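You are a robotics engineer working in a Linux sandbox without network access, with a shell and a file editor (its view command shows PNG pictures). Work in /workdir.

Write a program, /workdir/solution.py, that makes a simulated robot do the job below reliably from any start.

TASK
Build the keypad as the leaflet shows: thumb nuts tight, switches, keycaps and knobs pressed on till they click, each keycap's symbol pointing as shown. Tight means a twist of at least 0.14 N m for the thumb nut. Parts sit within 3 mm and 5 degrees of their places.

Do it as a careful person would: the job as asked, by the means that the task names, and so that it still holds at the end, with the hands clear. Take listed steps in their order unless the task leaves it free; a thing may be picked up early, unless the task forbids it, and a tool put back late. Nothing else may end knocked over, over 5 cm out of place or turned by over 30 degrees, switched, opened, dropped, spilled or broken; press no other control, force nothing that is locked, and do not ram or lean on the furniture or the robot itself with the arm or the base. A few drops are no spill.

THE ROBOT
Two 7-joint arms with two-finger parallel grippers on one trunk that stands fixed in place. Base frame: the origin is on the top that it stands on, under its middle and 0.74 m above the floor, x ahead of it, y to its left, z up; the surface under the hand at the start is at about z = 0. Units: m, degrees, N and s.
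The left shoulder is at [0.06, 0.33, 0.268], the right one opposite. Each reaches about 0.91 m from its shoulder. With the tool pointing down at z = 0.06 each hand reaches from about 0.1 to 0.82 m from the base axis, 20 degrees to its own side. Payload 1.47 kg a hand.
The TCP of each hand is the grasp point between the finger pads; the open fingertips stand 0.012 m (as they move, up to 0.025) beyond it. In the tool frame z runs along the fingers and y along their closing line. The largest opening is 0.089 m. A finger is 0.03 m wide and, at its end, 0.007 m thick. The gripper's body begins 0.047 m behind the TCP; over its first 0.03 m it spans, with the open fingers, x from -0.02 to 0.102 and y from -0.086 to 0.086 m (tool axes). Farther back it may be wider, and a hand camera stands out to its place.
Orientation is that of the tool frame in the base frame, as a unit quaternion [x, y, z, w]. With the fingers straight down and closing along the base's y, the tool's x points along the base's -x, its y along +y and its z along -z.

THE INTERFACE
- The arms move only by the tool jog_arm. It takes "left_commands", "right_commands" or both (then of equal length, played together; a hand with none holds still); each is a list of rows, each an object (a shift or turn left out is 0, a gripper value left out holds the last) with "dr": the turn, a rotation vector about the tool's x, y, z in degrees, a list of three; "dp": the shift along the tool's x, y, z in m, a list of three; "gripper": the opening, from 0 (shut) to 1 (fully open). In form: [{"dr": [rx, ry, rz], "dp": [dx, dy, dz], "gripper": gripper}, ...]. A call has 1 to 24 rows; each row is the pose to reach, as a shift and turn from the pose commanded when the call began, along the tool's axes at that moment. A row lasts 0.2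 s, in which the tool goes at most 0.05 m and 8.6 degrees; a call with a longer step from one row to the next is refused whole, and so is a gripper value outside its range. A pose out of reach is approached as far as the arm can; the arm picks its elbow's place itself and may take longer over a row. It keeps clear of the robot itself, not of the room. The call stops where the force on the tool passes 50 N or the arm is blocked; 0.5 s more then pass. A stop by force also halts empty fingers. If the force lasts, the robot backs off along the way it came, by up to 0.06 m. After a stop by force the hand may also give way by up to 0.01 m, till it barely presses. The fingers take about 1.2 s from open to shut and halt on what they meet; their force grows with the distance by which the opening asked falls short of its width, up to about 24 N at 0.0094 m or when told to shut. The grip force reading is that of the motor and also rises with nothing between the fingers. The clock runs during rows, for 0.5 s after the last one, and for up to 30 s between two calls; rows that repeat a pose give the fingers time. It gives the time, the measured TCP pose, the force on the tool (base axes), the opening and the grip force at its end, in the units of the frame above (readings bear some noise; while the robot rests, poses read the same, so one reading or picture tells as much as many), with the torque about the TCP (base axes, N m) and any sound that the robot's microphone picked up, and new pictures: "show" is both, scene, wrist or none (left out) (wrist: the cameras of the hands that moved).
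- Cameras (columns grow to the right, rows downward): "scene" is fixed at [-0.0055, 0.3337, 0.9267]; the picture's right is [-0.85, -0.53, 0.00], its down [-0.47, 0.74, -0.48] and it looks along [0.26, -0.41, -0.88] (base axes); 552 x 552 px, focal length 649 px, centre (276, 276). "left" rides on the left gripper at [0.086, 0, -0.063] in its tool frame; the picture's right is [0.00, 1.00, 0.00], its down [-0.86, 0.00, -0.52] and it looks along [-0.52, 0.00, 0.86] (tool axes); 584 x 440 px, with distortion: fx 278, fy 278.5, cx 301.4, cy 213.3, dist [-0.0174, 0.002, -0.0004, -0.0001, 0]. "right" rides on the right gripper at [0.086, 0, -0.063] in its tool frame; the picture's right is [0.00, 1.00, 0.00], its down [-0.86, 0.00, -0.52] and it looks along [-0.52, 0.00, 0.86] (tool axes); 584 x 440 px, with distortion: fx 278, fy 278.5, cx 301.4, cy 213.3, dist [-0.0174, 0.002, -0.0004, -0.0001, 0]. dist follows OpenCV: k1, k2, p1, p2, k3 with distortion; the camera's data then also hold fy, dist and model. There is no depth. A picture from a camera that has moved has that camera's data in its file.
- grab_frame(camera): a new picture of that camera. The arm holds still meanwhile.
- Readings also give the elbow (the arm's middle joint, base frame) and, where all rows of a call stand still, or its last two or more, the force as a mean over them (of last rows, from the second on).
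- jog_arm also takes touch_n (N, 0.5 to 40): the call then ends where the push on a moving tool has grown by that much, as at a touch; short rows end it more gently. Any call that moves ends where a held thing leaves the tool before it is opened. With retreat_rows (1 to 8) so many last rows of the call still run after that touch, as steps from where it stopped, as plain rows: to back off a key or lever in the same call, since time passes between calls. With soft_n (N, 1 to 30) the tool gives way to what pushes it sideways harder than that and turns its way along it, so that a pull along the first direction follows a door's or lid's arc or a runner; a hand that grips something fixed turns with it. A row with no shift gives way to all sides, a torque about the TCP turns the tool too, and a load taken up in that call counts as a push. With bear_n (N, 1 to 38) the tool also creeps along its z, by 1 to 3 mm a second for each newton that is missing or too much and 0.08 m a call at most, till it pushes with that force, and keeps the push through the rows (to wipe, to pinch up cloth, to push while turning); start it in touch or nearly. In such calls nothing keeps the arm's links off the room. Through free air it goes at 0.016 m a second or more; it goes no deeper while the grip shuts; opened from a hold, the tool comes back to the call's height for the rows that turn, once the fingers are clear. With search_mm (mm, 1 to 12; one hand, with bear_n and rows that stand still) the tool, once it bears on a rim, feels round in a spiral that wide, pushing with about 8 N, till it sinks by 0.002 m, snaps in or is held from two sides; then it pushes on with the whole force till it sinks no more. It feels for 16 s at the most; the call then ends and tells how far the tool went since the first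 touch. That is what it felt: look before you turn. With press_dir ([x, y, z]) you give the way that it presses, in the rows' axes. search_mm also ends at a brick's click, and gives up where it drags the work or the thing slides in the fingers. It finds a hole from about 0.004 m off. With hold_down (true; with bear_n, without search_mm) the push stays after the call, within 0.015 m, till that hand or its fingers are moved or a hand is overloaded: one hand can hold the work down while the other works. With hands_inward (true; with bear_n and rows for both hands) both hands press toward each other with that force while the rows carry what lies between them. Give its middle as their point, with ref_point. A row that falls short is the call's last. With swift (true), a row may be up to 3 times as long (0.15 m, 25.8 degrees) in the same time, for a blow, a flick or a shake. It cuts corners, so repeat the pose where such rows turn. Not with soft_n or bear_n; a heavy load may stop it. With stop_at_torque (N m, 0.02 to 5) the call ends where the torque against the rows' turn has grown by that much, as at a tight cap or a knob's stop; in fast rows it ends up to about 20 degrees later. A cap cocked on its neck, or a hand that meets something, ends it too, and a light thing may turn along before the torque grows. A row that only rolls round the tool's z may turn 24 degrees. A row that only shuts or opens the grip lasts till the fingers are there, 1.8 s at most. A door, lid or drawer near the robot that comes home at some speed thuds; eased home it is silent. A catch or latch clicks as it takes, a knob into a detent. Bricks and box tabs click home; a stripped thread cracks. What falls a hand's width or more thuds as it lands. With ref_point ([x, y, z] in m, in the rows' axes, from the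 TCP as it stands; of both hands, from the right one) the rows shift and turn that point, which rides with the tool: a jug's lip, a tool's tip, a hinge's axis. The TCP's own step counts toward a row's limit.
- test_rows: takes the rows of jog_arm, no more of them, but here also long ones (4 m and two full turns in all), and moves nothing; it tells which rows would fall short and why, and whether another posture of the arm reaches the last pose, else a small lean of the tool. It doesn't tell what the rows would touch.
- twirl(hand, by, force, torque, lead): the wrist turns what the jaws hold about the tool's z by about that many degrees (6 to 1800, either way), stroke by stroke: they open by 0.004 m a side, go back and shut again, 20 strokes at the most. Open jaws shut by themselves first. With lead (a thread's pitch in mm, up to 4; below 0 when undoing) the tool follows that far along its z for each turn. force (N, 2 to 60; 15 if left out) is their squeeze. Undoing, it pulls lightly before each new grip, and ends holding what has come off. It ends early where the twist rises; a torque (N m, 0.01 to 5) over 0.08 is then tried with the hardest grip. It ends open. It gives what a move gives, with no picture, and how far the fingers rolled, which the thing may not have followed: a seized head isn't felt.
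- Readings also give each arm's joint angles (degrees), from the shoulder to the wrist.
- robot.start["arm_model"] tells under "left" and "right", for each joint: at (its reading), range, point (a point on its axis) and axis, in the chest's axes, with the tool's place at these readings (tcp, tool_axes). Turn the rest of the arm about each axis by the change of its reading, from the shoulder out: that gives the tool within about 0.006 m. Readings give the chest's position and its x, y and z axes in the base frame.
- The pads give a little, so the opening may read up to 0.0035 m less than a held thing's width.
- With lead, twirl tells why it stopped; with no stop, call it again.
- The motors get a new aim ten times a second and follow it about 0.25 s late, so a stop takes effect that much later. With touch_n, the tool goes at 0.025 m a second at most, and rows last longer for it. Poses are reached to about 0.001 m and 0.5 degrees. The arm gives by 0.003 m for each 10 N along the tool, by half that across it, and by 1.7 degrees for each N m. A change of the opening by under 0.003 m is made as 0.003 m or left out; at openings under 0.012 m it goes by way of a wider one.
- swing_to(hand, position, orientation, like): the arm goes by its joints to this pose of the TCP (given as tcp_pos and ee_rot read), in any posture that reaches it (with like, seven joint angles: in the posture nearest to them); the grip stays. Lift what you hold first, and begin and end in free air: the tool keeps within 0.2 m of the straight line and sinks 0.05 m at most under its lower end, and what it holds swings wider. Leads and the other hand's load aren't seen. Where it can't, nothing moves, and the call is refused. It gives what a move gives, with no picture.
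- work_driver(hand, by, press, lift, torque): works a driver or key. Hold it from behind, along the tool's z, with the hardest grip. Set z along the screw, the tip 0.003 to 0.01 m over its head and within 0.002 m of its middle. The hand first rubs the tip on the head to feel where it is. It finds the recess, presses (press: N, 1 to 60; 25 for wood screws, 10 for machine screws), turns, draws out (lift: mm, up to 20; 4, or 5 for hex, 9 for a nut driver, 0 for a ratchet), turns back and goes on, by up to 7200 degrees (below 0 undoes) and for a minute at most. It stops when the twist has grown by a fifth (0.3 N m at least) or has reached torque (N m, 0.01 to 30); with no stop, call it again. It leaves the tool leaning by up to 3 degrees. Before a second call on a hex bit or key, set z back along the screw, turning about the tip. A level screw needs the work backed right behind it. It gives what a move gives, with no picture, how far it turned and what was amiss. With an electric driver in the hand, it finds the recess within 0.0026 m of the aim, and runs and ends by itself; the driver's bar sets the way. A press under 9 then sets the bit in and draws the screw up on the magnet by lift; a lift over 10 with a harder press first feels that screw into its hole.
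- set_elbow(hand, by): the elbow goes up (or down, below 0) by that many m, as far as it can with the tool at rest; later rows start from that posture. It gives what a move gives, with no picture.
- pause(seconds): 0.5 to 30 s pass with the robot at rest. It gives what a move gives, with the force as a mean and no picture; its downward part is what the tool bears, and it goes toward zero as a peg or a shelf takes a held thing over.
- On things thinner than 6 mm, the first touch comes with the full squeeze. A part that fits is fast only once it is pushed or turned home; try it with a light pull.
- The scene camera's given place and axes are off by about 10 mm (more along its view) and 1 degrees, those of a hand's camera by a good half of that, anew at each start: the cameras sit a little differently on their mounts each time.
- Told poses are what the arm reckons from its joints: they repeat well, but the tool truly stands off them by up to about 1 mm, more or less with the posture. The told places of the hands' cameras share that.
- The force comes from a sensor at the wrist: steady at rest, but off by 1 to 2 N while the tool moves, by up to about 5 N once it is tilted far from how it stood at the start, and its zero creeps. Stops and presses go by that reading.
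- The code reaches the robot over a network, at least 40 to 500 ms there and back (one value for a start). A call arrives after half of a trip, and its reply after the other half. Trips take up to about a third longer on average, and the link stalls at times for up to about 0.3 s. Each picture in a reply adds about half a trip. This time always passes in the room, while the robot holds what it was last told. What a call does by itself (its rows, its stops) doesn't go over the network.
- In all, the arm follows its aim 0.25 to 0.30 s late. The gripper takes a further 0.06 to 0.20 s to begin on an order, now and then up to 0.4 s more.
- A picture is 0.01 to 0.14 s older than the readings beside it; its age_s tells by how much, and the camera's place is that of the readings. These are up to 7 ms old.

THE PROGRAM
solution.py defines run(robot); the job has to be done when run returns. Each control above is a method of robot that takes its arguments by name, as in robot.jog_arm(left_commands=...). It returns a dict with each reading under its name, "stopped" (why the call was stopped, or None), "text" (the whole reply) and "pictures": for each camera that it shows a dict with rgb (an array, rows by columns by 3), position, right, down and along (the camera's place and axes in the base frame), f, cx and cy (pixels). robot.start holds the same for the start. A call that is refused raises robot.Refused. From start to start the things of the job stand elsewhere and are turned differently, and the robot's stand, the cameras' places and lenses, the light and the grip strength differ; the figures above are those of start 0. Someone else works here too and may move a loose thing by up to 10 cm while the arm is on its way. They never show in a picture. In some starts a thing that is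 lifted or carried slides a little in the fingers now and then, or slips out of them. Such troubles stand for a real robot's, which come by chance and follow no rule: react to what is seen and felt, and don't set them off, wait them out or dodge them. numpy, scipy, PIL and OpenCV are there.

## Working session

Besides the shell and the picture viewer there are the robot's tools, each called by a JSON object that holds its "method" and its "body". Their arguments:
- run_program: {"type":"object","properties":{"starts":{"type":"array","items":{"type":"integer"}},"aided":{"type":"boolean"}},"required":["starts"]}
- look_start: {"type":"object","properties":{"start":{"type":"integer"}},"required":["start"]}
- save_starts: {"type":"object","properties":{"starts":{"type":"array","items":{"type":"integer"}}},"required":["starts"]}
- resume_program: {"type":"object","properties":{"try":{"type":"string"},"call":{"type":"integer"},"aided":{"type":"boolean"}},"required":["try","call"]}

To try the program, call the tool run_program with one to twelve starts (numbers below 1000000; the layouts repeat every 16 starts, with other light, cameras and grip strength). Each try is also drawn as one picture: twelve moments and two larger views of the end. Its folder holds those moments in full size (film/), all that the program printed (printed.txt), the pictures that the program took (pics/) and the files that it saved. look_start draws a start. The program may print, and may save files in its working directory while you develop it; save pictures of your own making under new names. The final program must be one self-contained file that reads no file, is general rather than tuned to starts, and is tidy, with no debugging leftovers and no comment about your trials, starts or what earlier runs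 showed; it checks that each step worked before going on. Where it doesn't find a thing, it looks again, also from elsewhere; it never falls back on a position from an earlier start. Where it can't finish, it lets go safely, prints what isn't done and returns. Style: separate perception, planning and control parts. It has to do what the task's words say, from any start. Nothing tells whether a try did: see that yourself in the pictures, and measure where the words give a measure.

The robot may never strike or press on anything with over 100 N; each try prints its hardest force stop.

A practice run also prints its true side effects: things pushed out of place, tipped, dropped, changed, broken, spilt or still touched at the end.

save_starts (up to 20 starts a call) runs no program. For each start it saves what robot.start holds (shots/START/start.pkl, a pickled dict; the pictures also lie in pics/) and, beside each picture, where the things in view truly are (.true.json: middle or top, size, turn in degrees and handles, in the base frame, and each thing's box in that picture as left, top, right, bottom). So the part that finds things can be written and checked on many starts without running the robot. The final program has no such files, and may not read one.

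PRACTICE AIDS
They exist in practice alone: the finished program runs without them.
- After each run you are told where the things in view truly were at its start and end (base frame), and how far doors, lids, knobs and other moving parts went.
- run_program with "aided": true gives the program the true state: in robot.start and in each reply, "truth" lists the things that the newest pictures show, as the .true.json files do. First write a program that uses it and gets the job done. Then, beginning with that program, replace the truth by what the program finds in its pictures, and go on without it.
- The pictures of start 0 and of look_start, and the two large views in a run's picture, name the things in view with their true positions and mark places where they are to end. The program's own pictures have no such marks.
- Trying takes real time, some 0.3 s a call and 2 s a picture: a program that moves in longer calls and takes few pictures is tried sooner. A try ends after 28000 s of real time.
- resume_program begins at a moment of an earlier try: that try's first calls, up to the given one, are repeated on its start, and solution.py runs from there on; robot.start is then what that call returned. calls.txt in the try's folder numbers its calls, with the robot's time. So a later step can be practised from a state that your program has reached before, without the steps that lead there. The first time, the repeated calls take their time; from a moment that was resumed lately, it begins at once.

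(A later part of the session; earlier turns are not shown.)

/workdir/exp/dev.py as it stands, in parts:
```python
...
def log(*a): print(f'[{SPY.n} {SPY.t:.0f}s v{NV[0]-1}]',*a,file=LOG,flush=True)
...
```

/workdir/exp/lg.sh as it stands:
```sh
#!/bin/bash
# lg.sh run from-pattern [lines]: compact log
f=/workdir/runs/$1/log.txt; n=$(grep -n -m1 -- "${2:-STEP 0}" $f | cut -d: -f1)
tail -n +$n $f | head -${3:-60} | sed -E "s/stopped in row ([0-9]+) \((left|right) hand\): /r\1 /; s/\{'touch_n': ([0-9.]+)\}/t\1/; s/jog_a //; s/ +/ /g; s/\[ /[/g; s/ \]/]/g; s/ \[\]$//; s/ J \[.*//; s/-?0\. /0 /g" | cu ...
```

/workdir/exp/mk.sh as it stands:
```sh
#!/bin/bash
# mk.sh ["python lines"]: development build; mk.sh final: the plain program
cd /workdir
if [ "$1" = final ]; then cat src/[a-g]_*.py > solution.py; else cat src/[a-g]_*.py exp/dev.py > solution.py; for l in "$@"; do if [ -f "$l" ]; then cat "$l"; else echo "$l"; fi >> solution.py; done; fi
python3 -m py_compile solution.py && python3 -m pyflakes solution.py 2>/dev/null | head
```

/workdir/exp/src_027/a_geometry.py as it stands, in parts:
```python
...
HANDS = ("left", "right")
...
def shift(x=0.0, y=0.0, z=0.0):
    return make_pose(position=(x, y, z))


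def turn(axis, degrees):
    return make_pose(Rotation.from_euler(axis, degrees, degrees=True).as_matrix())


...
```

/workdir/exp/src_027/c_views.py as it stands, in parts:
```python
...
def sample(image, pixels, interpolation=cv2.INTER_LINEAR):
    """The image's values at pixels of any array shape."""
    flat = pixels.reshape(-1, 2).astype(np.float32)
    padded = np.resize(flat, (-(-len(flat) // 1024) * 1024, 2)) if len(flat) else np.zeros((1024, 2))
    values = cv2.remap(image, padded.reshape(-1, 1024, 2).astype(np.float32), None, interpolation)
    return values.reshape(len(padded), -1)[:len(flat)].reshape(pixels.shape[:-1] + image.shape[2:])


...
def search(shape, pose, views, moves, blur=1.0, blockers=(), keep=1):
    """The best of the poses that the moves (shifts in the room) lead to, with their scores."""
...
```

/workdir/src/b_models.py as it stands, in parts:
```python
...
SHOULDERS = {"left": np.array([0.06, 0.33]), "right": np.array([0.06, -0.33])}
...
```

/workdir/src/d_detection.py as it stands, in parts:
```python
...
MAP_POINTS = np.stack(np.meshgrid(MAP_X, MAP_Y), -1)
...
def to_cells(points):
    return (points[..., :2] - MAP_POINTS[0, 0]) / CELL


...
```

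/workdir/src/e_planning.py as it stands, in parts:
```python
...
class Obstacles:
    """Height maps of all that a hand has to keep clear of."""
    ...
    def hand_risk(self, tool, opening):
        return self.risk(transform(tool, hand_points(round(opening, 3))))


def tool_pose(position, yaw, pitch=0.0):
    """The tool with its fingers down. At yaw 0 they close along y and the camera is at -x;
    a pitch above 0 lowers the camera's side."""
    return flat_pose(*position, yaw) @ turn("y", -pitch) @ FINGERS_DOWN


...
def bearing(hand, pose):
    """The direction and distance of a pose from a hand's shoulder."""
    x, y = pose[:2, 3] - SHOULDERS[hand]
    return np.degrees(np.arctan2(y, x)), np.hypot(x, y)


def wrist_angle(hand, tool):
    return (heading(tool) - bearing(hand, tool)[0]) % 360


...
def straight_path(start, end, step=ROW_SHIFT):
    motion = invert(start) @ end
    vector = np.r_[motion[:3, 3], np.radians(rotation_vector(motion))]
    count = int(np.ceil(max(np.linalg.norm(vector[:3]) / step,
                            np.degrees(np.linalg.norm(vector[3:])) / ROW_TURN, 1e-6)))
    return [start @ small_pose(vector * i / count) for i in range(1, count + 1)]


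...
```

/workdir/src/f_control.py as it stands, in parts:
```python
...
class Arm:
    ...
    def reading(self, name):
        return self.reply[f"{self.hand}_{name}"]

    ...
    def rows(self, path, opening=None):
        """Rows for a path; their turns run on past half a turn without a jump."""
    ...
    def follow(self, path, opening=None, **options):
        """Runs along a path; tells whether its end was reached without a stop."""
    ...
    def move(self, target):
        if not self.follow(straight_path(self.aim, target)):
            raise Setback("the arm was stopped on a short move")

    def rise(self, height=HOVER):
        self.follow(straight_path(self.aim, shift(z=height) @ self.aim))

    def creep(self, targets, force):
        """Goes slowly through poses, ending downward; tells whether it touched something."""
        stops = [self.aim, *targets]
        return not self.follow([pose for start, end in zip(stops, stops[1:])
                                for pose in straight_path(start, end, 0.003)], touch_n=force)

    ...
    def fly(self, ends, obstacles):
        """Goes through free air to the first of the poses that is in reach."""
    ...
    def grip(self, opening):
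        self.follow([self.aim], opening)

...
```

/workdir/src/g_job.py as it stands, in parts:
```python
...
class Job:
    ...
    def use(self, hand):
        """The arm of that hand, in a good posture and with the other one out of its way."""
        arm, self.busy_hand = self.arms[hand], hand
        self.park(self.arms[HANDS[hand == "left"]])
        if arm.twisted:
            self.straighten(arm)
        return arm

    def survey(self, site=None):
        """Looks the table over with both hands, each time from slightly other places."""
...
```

```bash
cd /workdir && cat > exp/press.py <<'EOF'
import sys,re,glob
for pat in sys.argv[2:]:
  for f in sorted(glob.glob(f'/workdir/runs/{pat}/log.txt')):
    cur=None; out=[]
    for l in open(f):
        m=re.search(r"STEP (\d+) (\w+) \('(\w+)'",l)
        if m or 'END real' in l:
            if cur and re.match(sys.argv[1],cur[1]): print(f.split('/')[-2][-7:],cur[0],cur[1][:6],' '.join(out))
            cur=m and (m.group(1),m.group(3)); out=[]
        m=re.search(r"jog_a (\w) \{'(touch_n|bear_n)': ([\d.]+).*F \[(.*?)\] w ([\d.]+) (?:part \[(.*?)\])?(.*)",l)
        if m and (m.group(3) not in('4','2') or 'weight' in sys.argv[1]):
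            p=[float(x) for x in m.group(6).split()] if m.group(6) else [0,0,0]; F=[float(x) for x in m.group(4).split(',')]
            out.append('%s%s%s:%.1f'%(m.group(1) if not out else '',m.group(2)[0],m.group(3),p[2])+('(%.0f,%.0f)'%tuple(F[:2]) if m.group(2)[0]=='b' else '')+('!' if 'snap' in m.group(7) else ''))
        if 'SETBACK' in l: out.append('['+l.split('SETBACK ')[1].strip()[:28]+']')
EOF
python3 exp/press.py 'knob' '02[0-9]_*' '031_*'; python3 exp/press.py 'switch' '031_*'; python3 exp/press.py 'red|green|yellow|white|blue|purple' '031_*'
```

```text
_start1 20 knob [the knob slipped out of the ] t3:30.3 b22:23.5(-9,-2)!
_start1 21 knob [the arm was stopped on a sho] [the arm was stopped on a sho] [the arm was stopped on a sho] [the knob isn't where it was]
start10 20 knob rt3:37.3 b22:28.4(-7,-6)!
start10 21 knob rt3:36.4 b22:27.7(-5,-7)!
_start2 20 knob rt3:37.9 t7:37.7 b22:31.0(-6,-2) b28:29.5(-9,-3) b34:21.6(-7,-6) [the knob isn't in its place] t3:29.4 b22:24.3(-5,7)!
_start2 21 knob rt3:36.2 b22:32.2(-3,-8) b28:21.6(-4,-8) b34:21.4(-5,-10)
_start3 20 knob rt3:37.1 b22:26.6(-11,-4)!
_start3 21 knob rt3:37.3 b22:34.5(-3,-6) b28:31.4(-4,-7) b34:22.9(-7,-9) [the knob isn't in its place] t3:36.2 b22:23.2(-3,8)!
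_start9 20 knob lt3:33.9 b22:25.3(-6,5)!
_start9 21 knob lt3:36.8 b22:32.8(-4,8) b28:22.2(-6,10) b34:22.2(-7,12) [the knob didn't click] t3:0.0 b22:0.0(-4,-9)!
_start2 8 switch lt3:22.8 b22:21.7(-6,8)!
_start2 9 switch lt3:25.6 t7:25.7 t3:27.0 t7:27.0 t3:23.5 b22:22.2(-6,8)!
_start2 10 switch lt3:24.4 t7:24.5 t3:25.7 t7:25.7 t3:22.5 b22:21.3(-6,8)!
_start2 11 switch lt3:24.9 t7:23.0 b22:21.0(-7,10)!
_start2 12 switch lt3:23.0 b22:21.7(-6,9)!
_start2 13 switch lt3:24.8 t7:24.9 t3:25.9 t7:25.9 t3:22.3 b22:21.0(-5,9)!
_start3 8 switch rt3:24.9 t7:24.9 t3:23.1 b22:21.8(-7,-8)!
_start3 9 switch rt3:22.7 b22:21.5(-6,-5)!
_start3 10 switch rt3:22.9 b22:21.8(-8,-7)!
_start3 11 switch lt3:24.4 t7:24.4 t3:25.6 t7:25.6 t3:24.1 b22:21.0(-7,9)!
_start3 12 switch lt3:24.6 t7:24.6 t3:25.8 t7:25.8 t3:22.3 b22:21.2(-6,9)!
_start3 13 switch lt3:24.5 t7:24.5 t3:25.9 t7:25.9 t3:22.1 b22:21.1(-6,9)!
_start9 8 switch lt3:23.6 b22:20.8(-9,4)!
_start9 9 switch lt3:25.2 t7:24.7 t3:26.0 t7:26.0 t3:25.2 t7:24.9 t3:22.7 b22:21.3(-8,5)!
_start9 10 switch lt3:23.5 b22:22.4(-9,6)!
_start9 11 switch lt3:24.7 t7:23.8 b22:20.7(-10,6)!
_start9 12 switch lt3:23.7 b22:20.2(-9,8)!
_start9 13 switch lt3:24.1 b22:20.8(-8,7)!
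_start2 14 red lt3:35.4 b22:33.4(-1,1)!
_start2 15 green rt3:35.7 b22:32.9(-6,-6)!
_start2 16 yellow rt3:34.6 b22:32.9(-6,-8)!
_start2 17 white rt3:35.4 b22:33.6(-4,-8)!
_start2 18 blue lt3:34.6 b22:33.0(-6,9)!
_start2 19 purple rt3:33.4!
_start3 14 red rt3:35.1 b22:33.4(-5,-8)!
_start3 15 green rt3:34.8 b22:33.4(-7,-6)!
_start3 16 yellow rt3:34.0 b22:32.6(-8,-7)!
_start3 17 white rt3:33.0!
_start3 18 blue rt3:33.6!
_start3 19 purple rt3:33.9 b22:32.8(-7,-6)!
_start9 14 red lt3:34.1 b22:30.2(-11,5)!
_start9 15 green lt3:34.5 b22:32.5(-10,7)!
_start9 16 yellow lt3:35.0 b22:30.0(-11,2)!
_start9 17 white rt3:35.0 b22:33.9(-4,-12)!
_start9 18 blue lt3:34.6 b22:28.8(-11,1)!
_start9 19 purple lt3:33.1 b22:30.4(-10,3)!
```

```bash
cd /workdir; grep -l "search_mm" runs/*/solution.py | head -5; grep -l "soft_n" runs/*/solution.py | head; exp/lg.sh 031_start2 "\[938 " 30 | grep -v "short\|swing\|t4 z" | cut -c1-190; exp/lg.sh 031_start11 "STEP 0" 60 | grep -v "short\|swing\|track True" | cut -c1-220
```

```text
runs/015_start10/solution.py
runs/018_start10/solution.py
runs/021_start1/solution.py
runs/021_start10/solution.py
runs/004_start0/solution.py
runs/005_start7/solution.py
runs/006_start1/solution.py
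runs/006_start11/solution.py
runs/006_start13/solution.py
runs/006_start14/solution.py
runs/006_start15/solution.py
runs/006_start2/solution.py
runs/006_start3/solution.py
runs/006_start5/solution.py
[938 2066s v199] CHOOSE knob [361.11 12.18 0.19 -3.56] right fit cost 2.5 head 176 wrist 128 tilt 0 open 34 spin 90 span 0.380
[942 2074s v200] closer knob True sup 0.71 d [-0.59 0.11 -0.18 0 0 0.] z 0.0 col 1.00 
[945 2078s v201] closer knob True sup 0.73 d [-0.05 0.29 0.01 0 0 0.] z 0.0 col 1.00 
[948 2083s v202] inhand knob rest sup 0.69 d(tool) [-0.12 0 -0.] [0 0 -0.] 
[953 2090s v203] inhand knob air sup 0.73 d(tool) [0 0 -0.08] [-0.02 -0.49 0.] 
[953 2090s v203] track True sup 0.64 d [0.07 0.77 0.87 -0.21] z 1.0
[954 2094s v203] r t3 z 66.4 F [1.5, 1.1, -0.5] w 19.7 part [43.9 -16.22 36.25 -0.34 0 90.01] ['r6 touch']
[955 2097s v203] r {'bear_n': 22} z 62.4 F [-3.4, -7.5, 23.4] w 19.1 part [44.05 -14.72 32.25 -0.35 -0.23 90.01]
[955 2097s v203] NOT ARRIVED right [1.46 -0.07 4. -0.23 -0.35 -0.01]
[956 2100s v203] r {'bear_n': 28} z 51.7 F [-3.9, -8.3, 27.9] w 19.1 part [43.86 -15.02 21.55 0.23 0.11 90.01]
[956 2100s v203] NOT ARRIVED right [-0.54 -0.06 10.7 0.34 0.58 0.]
[957 2104s v203] r {'bear_n': 34} z 51.6 F [-5.2, -10.4, 33.6] w 19.1 part [43.86 -15.02 21.45 0.23 0.11 90.01]
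[959 2108s v203] NOT ARRIVED right [-0.86 0.05 11.85 0.03 -0.06 0.]
[960 2108s v204] track True sup 0.63 d [-0.29 -0.37 -0.1 -0.15] z 0.9
[960 2108s v204] inspect knob [0.25 0.3 0.43 0 0 0.] sup 0.81 col 1.00 
[964 2116s v204] END real 2792 cpu 244
[0 0s v-1] STEP 0 place_case None call 0
[55 56s v15] SURVEY 1 cpu 77 views 16 case [314.31 -74.12 0 -89.08] missing {} odd [('board', array([384. , 201.69, 8.8 , 0 , 0 , -6.9])), ('plate', array([434.84, -155.04, 13.56, 0 , 0 , -89.97])), (
[55 56s v15] STEP 1 lay_in ('weight', 0, 0) call 55
[59 61s v15] CHOOSE weight [168.22 478.28 -9.53 -179.29] left fit cost 19.8 head 179 wrist 121 tilt 49 open 40 spin 180 span 0.321
[63 69s v16] closer weight True sup 0.39 d [-3.28 6.04 10.3 16.61 -4.03 2.1] z 1.9 col 0.87 true d[207.68 -308.66 1.52] yaw -90.0 tilt 0
[66 72s v17] closer weight True sup 0.37 d [-1.48 0.92 1.08 0.87 2.61 -2.23] z 3.1 col 0.69 true d[206.3 -309.25 0.36] yaw -90.0 tilt 0
[67 75s v17] l t4 z 36.8 F [0.7, 0.4, 2.0] w 40.0 ['r4 touch']
[67 75s v17] SETBACK something is in the way of the fingers at the weight
[120 137s v33] inspect weight none
[120 137s v33] SURVEY 2 cpu 28 views 16 case [314.46 -74.11 0.36 -89.11] missing {} odd [('board', array([383.94, 201.44, 8.98, 0 , 0 , -6.91])), ('plate', array([434.53, -154.39, 13.51, 0 , 0 , -90.0
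[124 170s v33] CHOOSE weight [639.35 -156.95 -15.44 -105.07] right fit cost 13.6 head -98 wrist 243 tilt 31 open 34 spin 0 span 0.475
[127 178s v33] r {} z 152.6 F [-7.3, 0.2, 2.7] w 86.4 ['r3 the force on the tool passed its limit at 50 N (the readings are from after the stop)']
[127 178s v33] SETBACK the arm was stopped on its way
[182 236s v49] inspect weight none
[182 236s v49] SURVEY 3 cpu 26 views 16 case [314.18 -73.37 0.03 -89.05] missing {} odd [('board', array([383.76, 201.64, 8.37, 0 , 0 , -6.93])), ('plate', array([434.8 , -155.13, 14.31, 0 , 0 , -89.9
[186 270s v49] CHOOSE weight [177.66 480.48 -9.85 2.95] left fit cost 19.6 head -178 wrist 129 tilt 48 open 40 spin 0 span 0.322
[190 278s v50] closer weight True sup 0.39 d [1.48 0.52 1.46 6.34 -0.38 -2.94] z -9.2 col 1.00 true d[200.15 -307.55 11.29] yaw -90.0 tilt 0
[193 281s v51] closer weight True sup 0.37 d [8.59 -1.48 11.47 -0.53 -2.2 2.03] z 0.8 col 0.75 true d[192.35 -314.14 1.26] yaw -90.0 tilt 0
[194 284s v51] l t4 z 35.6 F [1.2, -0.6, 1.8] w 39.3 ['r8 touch']
[194 284s v51] SETBACK something is in the way of the fingers at the weight
[250 353s v67] inspect weight none
[250 353s v67] SURVEY 4 cpu 28 views 16 case [314.27 -73.91 0.82 -89.07] missing {'yellow': 1} odd [('board', array([383.55, 201.28, 9.39, 0 , 0 , -6.93])), ('plate', array([434.56, -155.2 , 14.52, 0 
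[251 353s v67] CHOOSE weight [499.14 -30.21 -3.33 -90.27] right fit cost 2.3 head 90 wrist 55 tilt 25 open 34 spin 0 span 0.375
[255 388s v68] closer weight True sup 0.46 d [-1.26 -0.44 6.23 -0.3 -0.47 -0.12] z 2.1 col 0.15 true d[-115.56 205.71 -0.68] yaw -90.0 tilt 0
[258 391s v69] closer weight False sup 0.38 d [0 0 0 0 0 0.] z 2.1 col 0.18 true d[-115.56 205.71 -0.68] yaw -90.0 tilt 0
[258 391s v69] SETBACK the weight isn't where it was
[262 398s v69] END real 1091 cpu 163
```

```bash
cd /workdir && grep -n "SETBACK\|50 N" runs/031_start2/log.txt | cut -c1-200; n=$(grep -n -m1 "SETBACK" runs/031_start2/log.txt | cut -d: -f1); sed -n "$((n-8)),$((n+3))p" runs/031_start2/log.txt | sed -E 's/ +/ /g' | cut -c1-260; n=$(grep -n -m1 "50 N" runs/031_start2/log.txt | cut -d: -f1); echo; sed -n "$((n-6)),$((n+3))p" runs/031_start2/log.txt | sed -E 's/ +/ /g' | cut -c1-260
```

```text
61:[227 577s v54] SETBACK the arm was stopped on a short move
254:[633 1480s v132]    jog_a l {'bear_n': 22} z 61.0 F [-1.1, 0.6, 0.1] w 17.7 part [-52.37  17.77  33.4   -0.08   0.24   0.08] ['heard: snap', 'stopped in row 4 (left hand): the force on the tool pa
350:[798 1794s v166] SETBACK the knob isn't in its place
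[213 550s v52] twirl l {'by': 1000.0, 'torque': 0.2} z 56.0 F [-0.2, -0.2, 0.2] w 34.5 ['fingers rolled: 1000.0', 'strokes: 7']
[218 558s v53] track True sup 0.99 d [-0.02 0.26 -0.18 0.27] z -0.3
[218 558s v53] inspect nut [ 0.67 0.52 0.76 0. 0. -0. ] sup 0.77 col 0.87 true d[-0.31 -0.37 0.09] yaw -10.0 tilt 0
[218 558s v53] STEP 6 start_nut ('nut', 84, 0) call 218
[222 565s v53] CHOOSE nut [ 130.46 -221.76 0.01 0. ] right move cost 5.9 head -120 wrist 183 tilt 24 open 36 spin 0 span 0.163
[225 574s v53] NOT ARRIVED right [ 4.41 2.45 -4.88 -0.93 0.99 -0.55] J [38.6, -56.9, 26.8, 179.0, 17.4, 79.1, -18.3] rows 1
[226 574s v54] closer nut True sup 0.80 d [-0.56 -0.76 -0.01 -0. 0. -0. ] z 0.0 col 0.87 true d[0.11 0.52 0.49] yaw -114.0 tilt 0
[227 577s v54] NOT ARRIVED right [-3.61 -2.59 6.1 0.77 -1.22 0.34] J [33.1, -40.1, 29.7, 172.3, 17.1, 71.0, -16.5] rows 1
[227 577s v54] SETBACK the arm was stopped on a short move
[281 664s v70] track True sup 0.73 d [ 0.39 0.27 1.21 -0.18] z 0.9
[281 664s v70] inspect nut none
[293 703s v73] ROUND nut True views [71, 72, 73] sup 0.68 col 0.93 from [ 129.99 -221.98 6.51] to [ 129.97 -222.05 6.5 ] tilt 0 true d[0.03 0.05 0.5 ] yaw -114.0 tilt 0

[623 1461s v130] closer red True sup 0.70 d [-0.09 0.21 -0. 0. 0. 0.02] z -0.0 col 0.66 true d[ 0.49 -0.53 0.81] yaw -6.0 tilt 0 sym [0.96 0.77]
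[624 1465s v130] jog_a l {'touch_n': 4} z 27.6 F [0.4, -0.2, -0.1] w 31.6 []
[626 1466s v131] inhand red rest sup 0.59 d(tool) [-0.12 -0.01 0. ] [ 0. -0. 0.22] true d[-0.29 0. 0.81] yaw -6.0 tilt 0
[631 1475s v132] inhand red air sup 0.74 d(tool) [-0. 0. 0.13] [-0.14 1.93 0.04] true d[-0.47 -0.85 0.34] yaw -88.0 tilt 0
[631 1475s v132] track True sup 0.76 d [0.07 0.32 0.01 0.11] z -0.1
[632 1478s v132] jog_a l {'touch_n': 3} z 63.0 F [-0.2, 0.1, 0.0] w 17.7 part [-51.81 18.06 35.4 -0.08 -0.08 0.08] ['stopped in row 5 (left hand): touch']
[633 1480s v132] jog_a l {'bear_n': 22} z 61.0 F [-1.1, 0.6, 0.1] w 17.7 part [-52.37 17.77 33.4 -0.08 0.24 0.08] ['heard: snap', 'stopped in row 4 (left hand): the force on the tool passed its limit at 50 N (the readings are from after the stop)']
[636 1483s v133] track True sup 0.74 d [-0.43 -0.02 0.26 0.02] z 0.2
[636 1483s v133] inspect red [-0.63 -0.13 -0.9 -0. -0. 0.18] sup 0.79 col 0.72 true d[-0.29 -1.17 1.05] yaw -88.0 tilt 0
[636 1483s v133] STEP 15 click_on ('green', -24, 18) call 636
```

```bash
cd /workdir && cat > exp/x_press.py <<'EOF'
def press_test(job):
    def step(_):
        ob=Obstacles(job.room)
        for hand in HANDS:
            arm=job.use(hand)
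            for dist in (0.25,0.38,0.55):
                S=MAP_POINTS[::4,::4].reshape(-1,2); free=sample(ob.clearance,to_cells(S)); c=abs(np.linalg.norm(S-SHOULDERS[hand],axis=1)-dist)*5-np.minimum(free,0.04)*10+(S[:,0]<0.2)+(abs(S[:,1])>0.3)
                s=S[c.argmin()]; b=bearing(hand,shift(*s))
                opts=[tool_pose((*s,0.04),b[0]+w) for w in (90,135,180,225,270)]; t=min(opts,key=lambda t:ob.hand_risk(shift(z=-0.02)@t,0))
                if ob.hand_risk(shift(z=-0.02)@t,0)>3: continue
                arm.fly([t],ob); arm.grip(0); inward=-turn('z',b[0])[:3,0]
                for slope in (0,0.12,0.24):
                    arm.move(t); arm.creep([shift(z=-0.02)@t],2); p0=arm.pose; a0=arm.aim; F0=np.array(arm.reading('wrist_force'))
                    path=straight_path(a0,shift(*(inward*slope-(0,0,1))*0.007)@a0,0.0015); arm.reply=arm.robot.jog_arm(**arm.rows(path+path[-1:]*4)); arm.aim=path[-1]
                    F=np.array(arm.reading('wrist_force'))-F0; R=turn('z',b[0])[:3,:3]
                    log('PRESS',hand,'dist %.2f wrist %.0f'%(b[1],wrist_angle(hand,t)),slope,'F',F@R,'moved',(arm.pose-p0)[:3,3]@R*1e3)
                    arm.follow(straight_path(arm.aim,a0))
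                arm.move(t); arm.creep([shift(z=-0.02)@t],2); a0=arm.aim
                arm.follow(straight_path(a0,shift(*(inward*0.15-(0,0,1))*0.016)@a0,0.0015),touch_n=22); log('  after touch 22',arm.reply['text'][-330:].replace('\n',' | '))
                arm.rise()
    def quick(_):
        job.survey()
    job.steps=lambda:[('press',step,None)]
EXPERIMENT=press_test
EOF
exp/mk.sh exp/x_press.py
```

```text
(no output)
```

{"method": "run_program", "body": {"starts": [12], "aided": true}}

```text
start 12: the program ran to its end; ended at 288 s after 179 calls; force stops 2, the hardest at 50 N; side effects: none; picture: runs/032_start12/film.png
truly, at the start (base frame, m): keypad case middle [0.305, -0.033, 0.017], turned -93.0 degrees; brass weight middle [0.4, 0.241, 0.005], turned 74.0 degrees; circuit board middle [0.18, 0.19, 0.01], turned -121.0 degrees; switch plate middle [0.448, -0.15, 0.016], turned -89.0 degrees; thumb nut middle [0.383, -0.341, 0.007], turned 148.0 degrees; thumb nut middle [0.228, -0.113, 0.007], turned -83.0 degrees; key switch middle [0.289, 0.121, 0.008], turned 163.0 degrees; key switch middle [0.384, 0.048, 0.008], turned 137.0 degrees; key switch middle [0.374, -0.102, 0.008], turned 38.0 degrees; key switch middle [0.22, -0.002, 0.008], turned 179.0 degrees; key switch middle [0.36, 0.119, 0.008], turned -138.0 degrees; red keycap middle [0.234, -0.353, 0.006], turned -2.0 degrees; green keycap middle [0.229, -0.295, 0.006], turned -16.0 degrees; yellow keycap middle [0.277, -0.265, 0.006], turned -169.0 degrees; white keycap middle [0.191, -0.036, 0.006], turned -2.0 degrees; blue keycap middle [0.352, -0.199, 0.006], turned 11.0 degrees
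truly, at the end (base frame, m): keypad case middle [0.305, -0.033, 0.017], turned -93.0 degrees; brass weight middle [0.4, 0.241, 0.005], turned 74.0 degrees; circuit board middle [0.18, 0.19, 0.01], turned -121.0 degrees; switch plate middle [0.448, -0.15, 0.016], turned -89.0 degrees; thumb nut middle [0.383, -0.341, 0.007], turned 148.0 degrees; thumb nut middle [0.228, -0.113, 0.007], turned -83.0 degrees; key switch middle [0.289, 0.121, 0.008], turned 163.0 degrees; key switch middle [0.086, -0.053, 0.008], turned -3.0 degrees; key switch middle [0.384, 0.048, 0.008], turned 137.0 degrees; key switch middle [0.374, -0.102, 0.008], turned 38.0 degrees; key switch middle [0.22, -0.002, 0.008], turned 179.0 degrees; key switch middle [0.36, 0.119, 0.008], turned -138.0 degrees; red keycap middle [0.234, -0.353, 0.006], turned -2.0 degrees; green keycap middle [0.229, -0.295, 0.006], turned -16.0 degrees; yellow keycap middle [0.277, -0.265, 0.006], turned -169.0 degrees; white keycap middle [0.191, -0.036, 0.006], turned -2.0 degrees
The keypad is built.
```

```bash
cd /workdir && grep "PRESS\|touch_n\|50 N" runs/032_start12/log.txt | sed -E 's/ +/ /g' | cut -c1-170 | grep -v "'touch_n': 2}"; grep -m1 "after touch" runs/032_start12/log.txt
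```

```text
[64 104s v15] PRESS left dist 0.25 wrist 90 0 F [-10.06 -0.58 24. ] moved [-0.28 0.03 -0.5 ]
[68 111s v15] PRESS left dist 0.25 wrist 90 0.12 F [-7.07 0.36 21.3 ] moved [-0.08 -0.06 -0.1 ]
[72 118s v15] PRESS left dist 0.25 wrist 90 0.24 F [-4.79 -1.91 19.6 ] moved [-0.51 -0.17 -0.3 ]
[76 123s v15] jog_a l {'touch_n': 22} z 24.5 F [-0.2, 0.7, 1.7] w 0.0 ['stopped in row 6 (left hand): touch']
[76 123s v15] after touch 22 ol's z of: [130.0, -180.0] | chest position: [0.0001, -0.0001, 0.2681] | chest axes: [[1.0, 0.0, 0.0], [0.0, 1.0, 0.0], [0.0, 0.0, 1.0]] | st
[83 134s v15] PRESS left dist 0.40 wrist 90 0 F [-7.51 -0.24 17.4 ] moved [ 0. 0. -0.1]
[87 140s v15] PRESS left dist 0.40 wrist 90 0.12 F [-5.85 -0.8 15.9 ] moved [-0.1 -0.01 -0.1 ]
[91 146s v15] PRESS left dist 0.40 wrist 90 0.24 F [-4.02 -1.15 14.9 ] moved [ 0. 0. -0.1]
[95 153s v15] jog_a l {'touch_n': 22} z 24.5 F [0.2, 0.3, 0.6] w 0.0 ['stopped in row 8 (left hand): touch']
[95 153s v15] after touch 22 ool's z of: [90.0, -310.0] | chest position: [0.0001, -0.0001, 0.2681] | chest axes: [[1.0, 0.0, 0.0], [0.0, 1.0, 0.0], [0.0, 0.0, 1.0]] | st
[102 162s v15] PRESS left dist 0.55 wrist 90 0 F [-7.84 -0.11 13.5 ] moved [ 0.3 0.03 -0.1 ]
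[106 169s v15] PRESS left dist 0.55 wrist 90 0.12 F [-5.5 -0.34 12.5 ] moved [ 0.1 0.01 -0.1 ]
[110 175s v15] PRESS left dist 0.55 wrist 90 0.24 F [-3.74 -0.74 11.4 ] moved [ 0.11 -0.09 -0.1 ]
[114 182s v15] jog_a l {'touch_n': 22} z 24.3 F [-0.4, 0.0, 0.4] w 0.0 ['stopped in row 9 (left hand): touch']
[114 182s v15] after touch 22 ol's z of: [120.0, -300.0] | chest position: [0.0001, -0.0001, 0.2681] | chest axes: [[1.0, 0.0, 0.0], [0.0, 1.0, 0.0], [0.0, 0.0, 1.0]] | s
[124 199s v15] PRESS right dist 0.25 wrist 90 0 F [-10.44 0.2 25. ] moved [ 0.08 -0.06 -0.1 ]
[128 206s v15] PRESS right dist 0.25 wrist 90 0.12 F [-7.47 -1.2 23.8 ] moved [ 0.08 -0.06 -0.1 ]
[132 213s v15] PRESS right dist 0.25 wrist 90 0.24 F [-7.6 -1.35 23.9 ] moved [ 0.14 0.02 -0.1 ]
[136 218s v15] jog_a r {'touch_n': 22} z 24.5 F [-1.1, -0.7, 2.3] w 0.0 ['stopped in row 5 (right hand): touch']
[136 218s v15] after touch 22 ol's z of: [10.0, -310.0] | chest position: [0.0001, -0.0001, 0.2681] | chest axes: [[1.0, 0.0, 0.0], [0.0, 1.0, 0.0], [0.0, 0.0, 1.0]] | st
[143 229s v15] PRESS right dist 0.38 wrist 90 0 F [-7.97 -1.31 20.6 ] moved [-0.02 -0.2 -0.1 ]
[147 236s v15] PRESS right dist 0.38 wrist 90 0.12 F [-7.74 -1.03 20.4 ] moved [-0.48 0.25 -0.1 ]
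[151 243s v15] PRESS right dist 0.38 wrist 90 0.24 F [-5.03 -0.1 18.4 ] moved [-0.1 0.01 -0.1 ]
[155 249s v15] jog_a r {'touch_n': 22} z 24.5 F [-0.5, -0.3, 0.8] w 0.0 ['stopped in row 7 (right hand): touch']
[155 249s v15] after touch 22 ol's z of: [80.0, -310.0] | chest position: [0.0001, -0.0001, 0.2681] | chest axes: [[1.0, 0.0, 0.0], [0.0, 1.0, 0.0], [0.0, 0.0, 1.0]] | st
[162 260s v15] PRESS right dist 0.55 wrist 90 0 F [-7.59 -1.07 14.2 ] moved [ 0.13 -0.05 -0.1 ]
[166 267s v15] PRESS right dist 0.55 wrist 90 0.12 F [-5.53 -1.06 13.2 ] moved [ 0. 0. -0.1]
[170 273s v15] PRESS right dist 0.55 wrist 90 0.24 F [-2.64 -0.69 12.2 ] moved [-0.22 0.01 -0.1 ]
[174 280s v15] jog_a r {'touch_n': 22} z 24.4 F [-0.5, 0.0, -0.4] w 0.0 ['stopped in row 9 (right hand): touch']
[174 280s v15] after touch 22 l's z of: [120.0, -300.0] | chest position: [0.0001, -0.0001, 0.2681] | chest axes: [[1.0, 0.0, 0.0], [0.0, 1.0, 0.0], [0.0, 0.0, 1.0]] | st
[76 123s v15]   after touch 22 ol's z of: [130.0, -180.0] | chest position: [0.0001, -0.0001, 0.2681] | chest axes: [[1.0, 0.0, 0.0], [0.0, 1.0, 0.0], [0.0, 0.0, 1.0]] | stops so far: 1, the hardest at 50 N | stopped in row 6 (left hand): the force on the tool changed by as much as was asked; the commanded pose now lies on the row's line, as far along as the tool got
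```

```bash
cd /workdir && grep -n "stops so far" runs/032_start12/log.txt | sed -E 's/.*(stops so far[^|]*).*/\1/' ; grep -v "PRESS\|after touch\|touch_n\|short" runs/032_start12/log.txt | cut -c1-260 | head -20; grep -i "stop" runs/032_start12/calls.txt | head
```

```text
stops so far: 1, the hardest at 50 N 
stops so far: 1, the hardest at 50 N 
stops so far: 1, the hardest at 50 N 
stops so far: 2, the hardest at 50 N 
stops so far: 2, the hardest at 50 N 
stops so far: 2, the hardest at 50 N 
[0 0s v-1] STEP 0 step None call 0
[55 60s v15] SURVEY 1 cpu 31 views 16 case [304.73 -32.84   0.32 -93.41] missing {} odd [('plate', array([ 447.57, -150.05,   15.26,   -0.  ,   -0.  ,  -89.11]))]
[179 288s v15] END real 280 cpu 32
```

```bash
cd /workdir && cat runs/*/log.txt | grep -v "short\|after touch" | grep -o "\['[^]]*'\]$" | tr ',' '\n' | sed -E "s/[0-9.]+/N/g; s/left|right/H/g; s/^\[//; s/\]$//; s/^ //" | sort | uniq -c | sort -rn | head -30 | cut -c1-230
```

```text
    361 'stopped in row N (H hand): touch'
    148 the hardest at N N'
    148 'stops so far: N
     69 'strokes: N'
     69 'fingers rolled: N'
     68 'heard: snap'
     27 'stops so far: N'
     15 'stopped: the twist at the wrist rose to the torque asked for'
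      9 approached as far as the arm can: row N'
      9 'H hand out of reach
      7 up to N N'
      5 'stopped in row N (H hand): the held thing H the tool'
      5 'stopped in row N (H hand): the force on the tool passed its limit at N N (the readings are from after the stop)'
      4 'the H wrist leant on something
      3 'the H forearm leant on something
      1 'stopped in row N (H hand): the arm was blocked'
      1 'stopped in row N (H hand): the arm was blocked (forearm on something outside)'
```

```bash
cd /workdir && grep -h -A1 "approached as far" runs/*/log.txt | sed -E 's/ +/ /g' | cut -c1-330 | head -6; grep -h "leant" runs/03*/log.txt | cut -c1-250 | head
```

```text
[322 528s v78] jog_a r {} z 74.0 F [-0.8, 0.0, 0.2] w 35.5 ['right hand out of reach, approached as far as the arm can: row 1 (row 1: joint 2, 4 at its end (1 is at the shoulder); short by 0.024 m and 0.0 degrees)', 'the right forearm leant on something, up to 8 N']
[322 528s v78] SETBACK the arm was stopped on a short move
--
[475 693s v111] jog_a r {} z 72.3 F [-0.9, 0.1, -0.5] w 35.2 ['right hand out of reach, approached as far as the arm can: row 1 (row 1: joint 2, 4 at its end (1 is at the shoulder); short by 0.026 m and 0.0 degrees)', 'the right forearm leant on something, up to 20 N', 'stops so far: 1']
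[475 693s v111] SETBACK the arm was stopped on a short move
--
```

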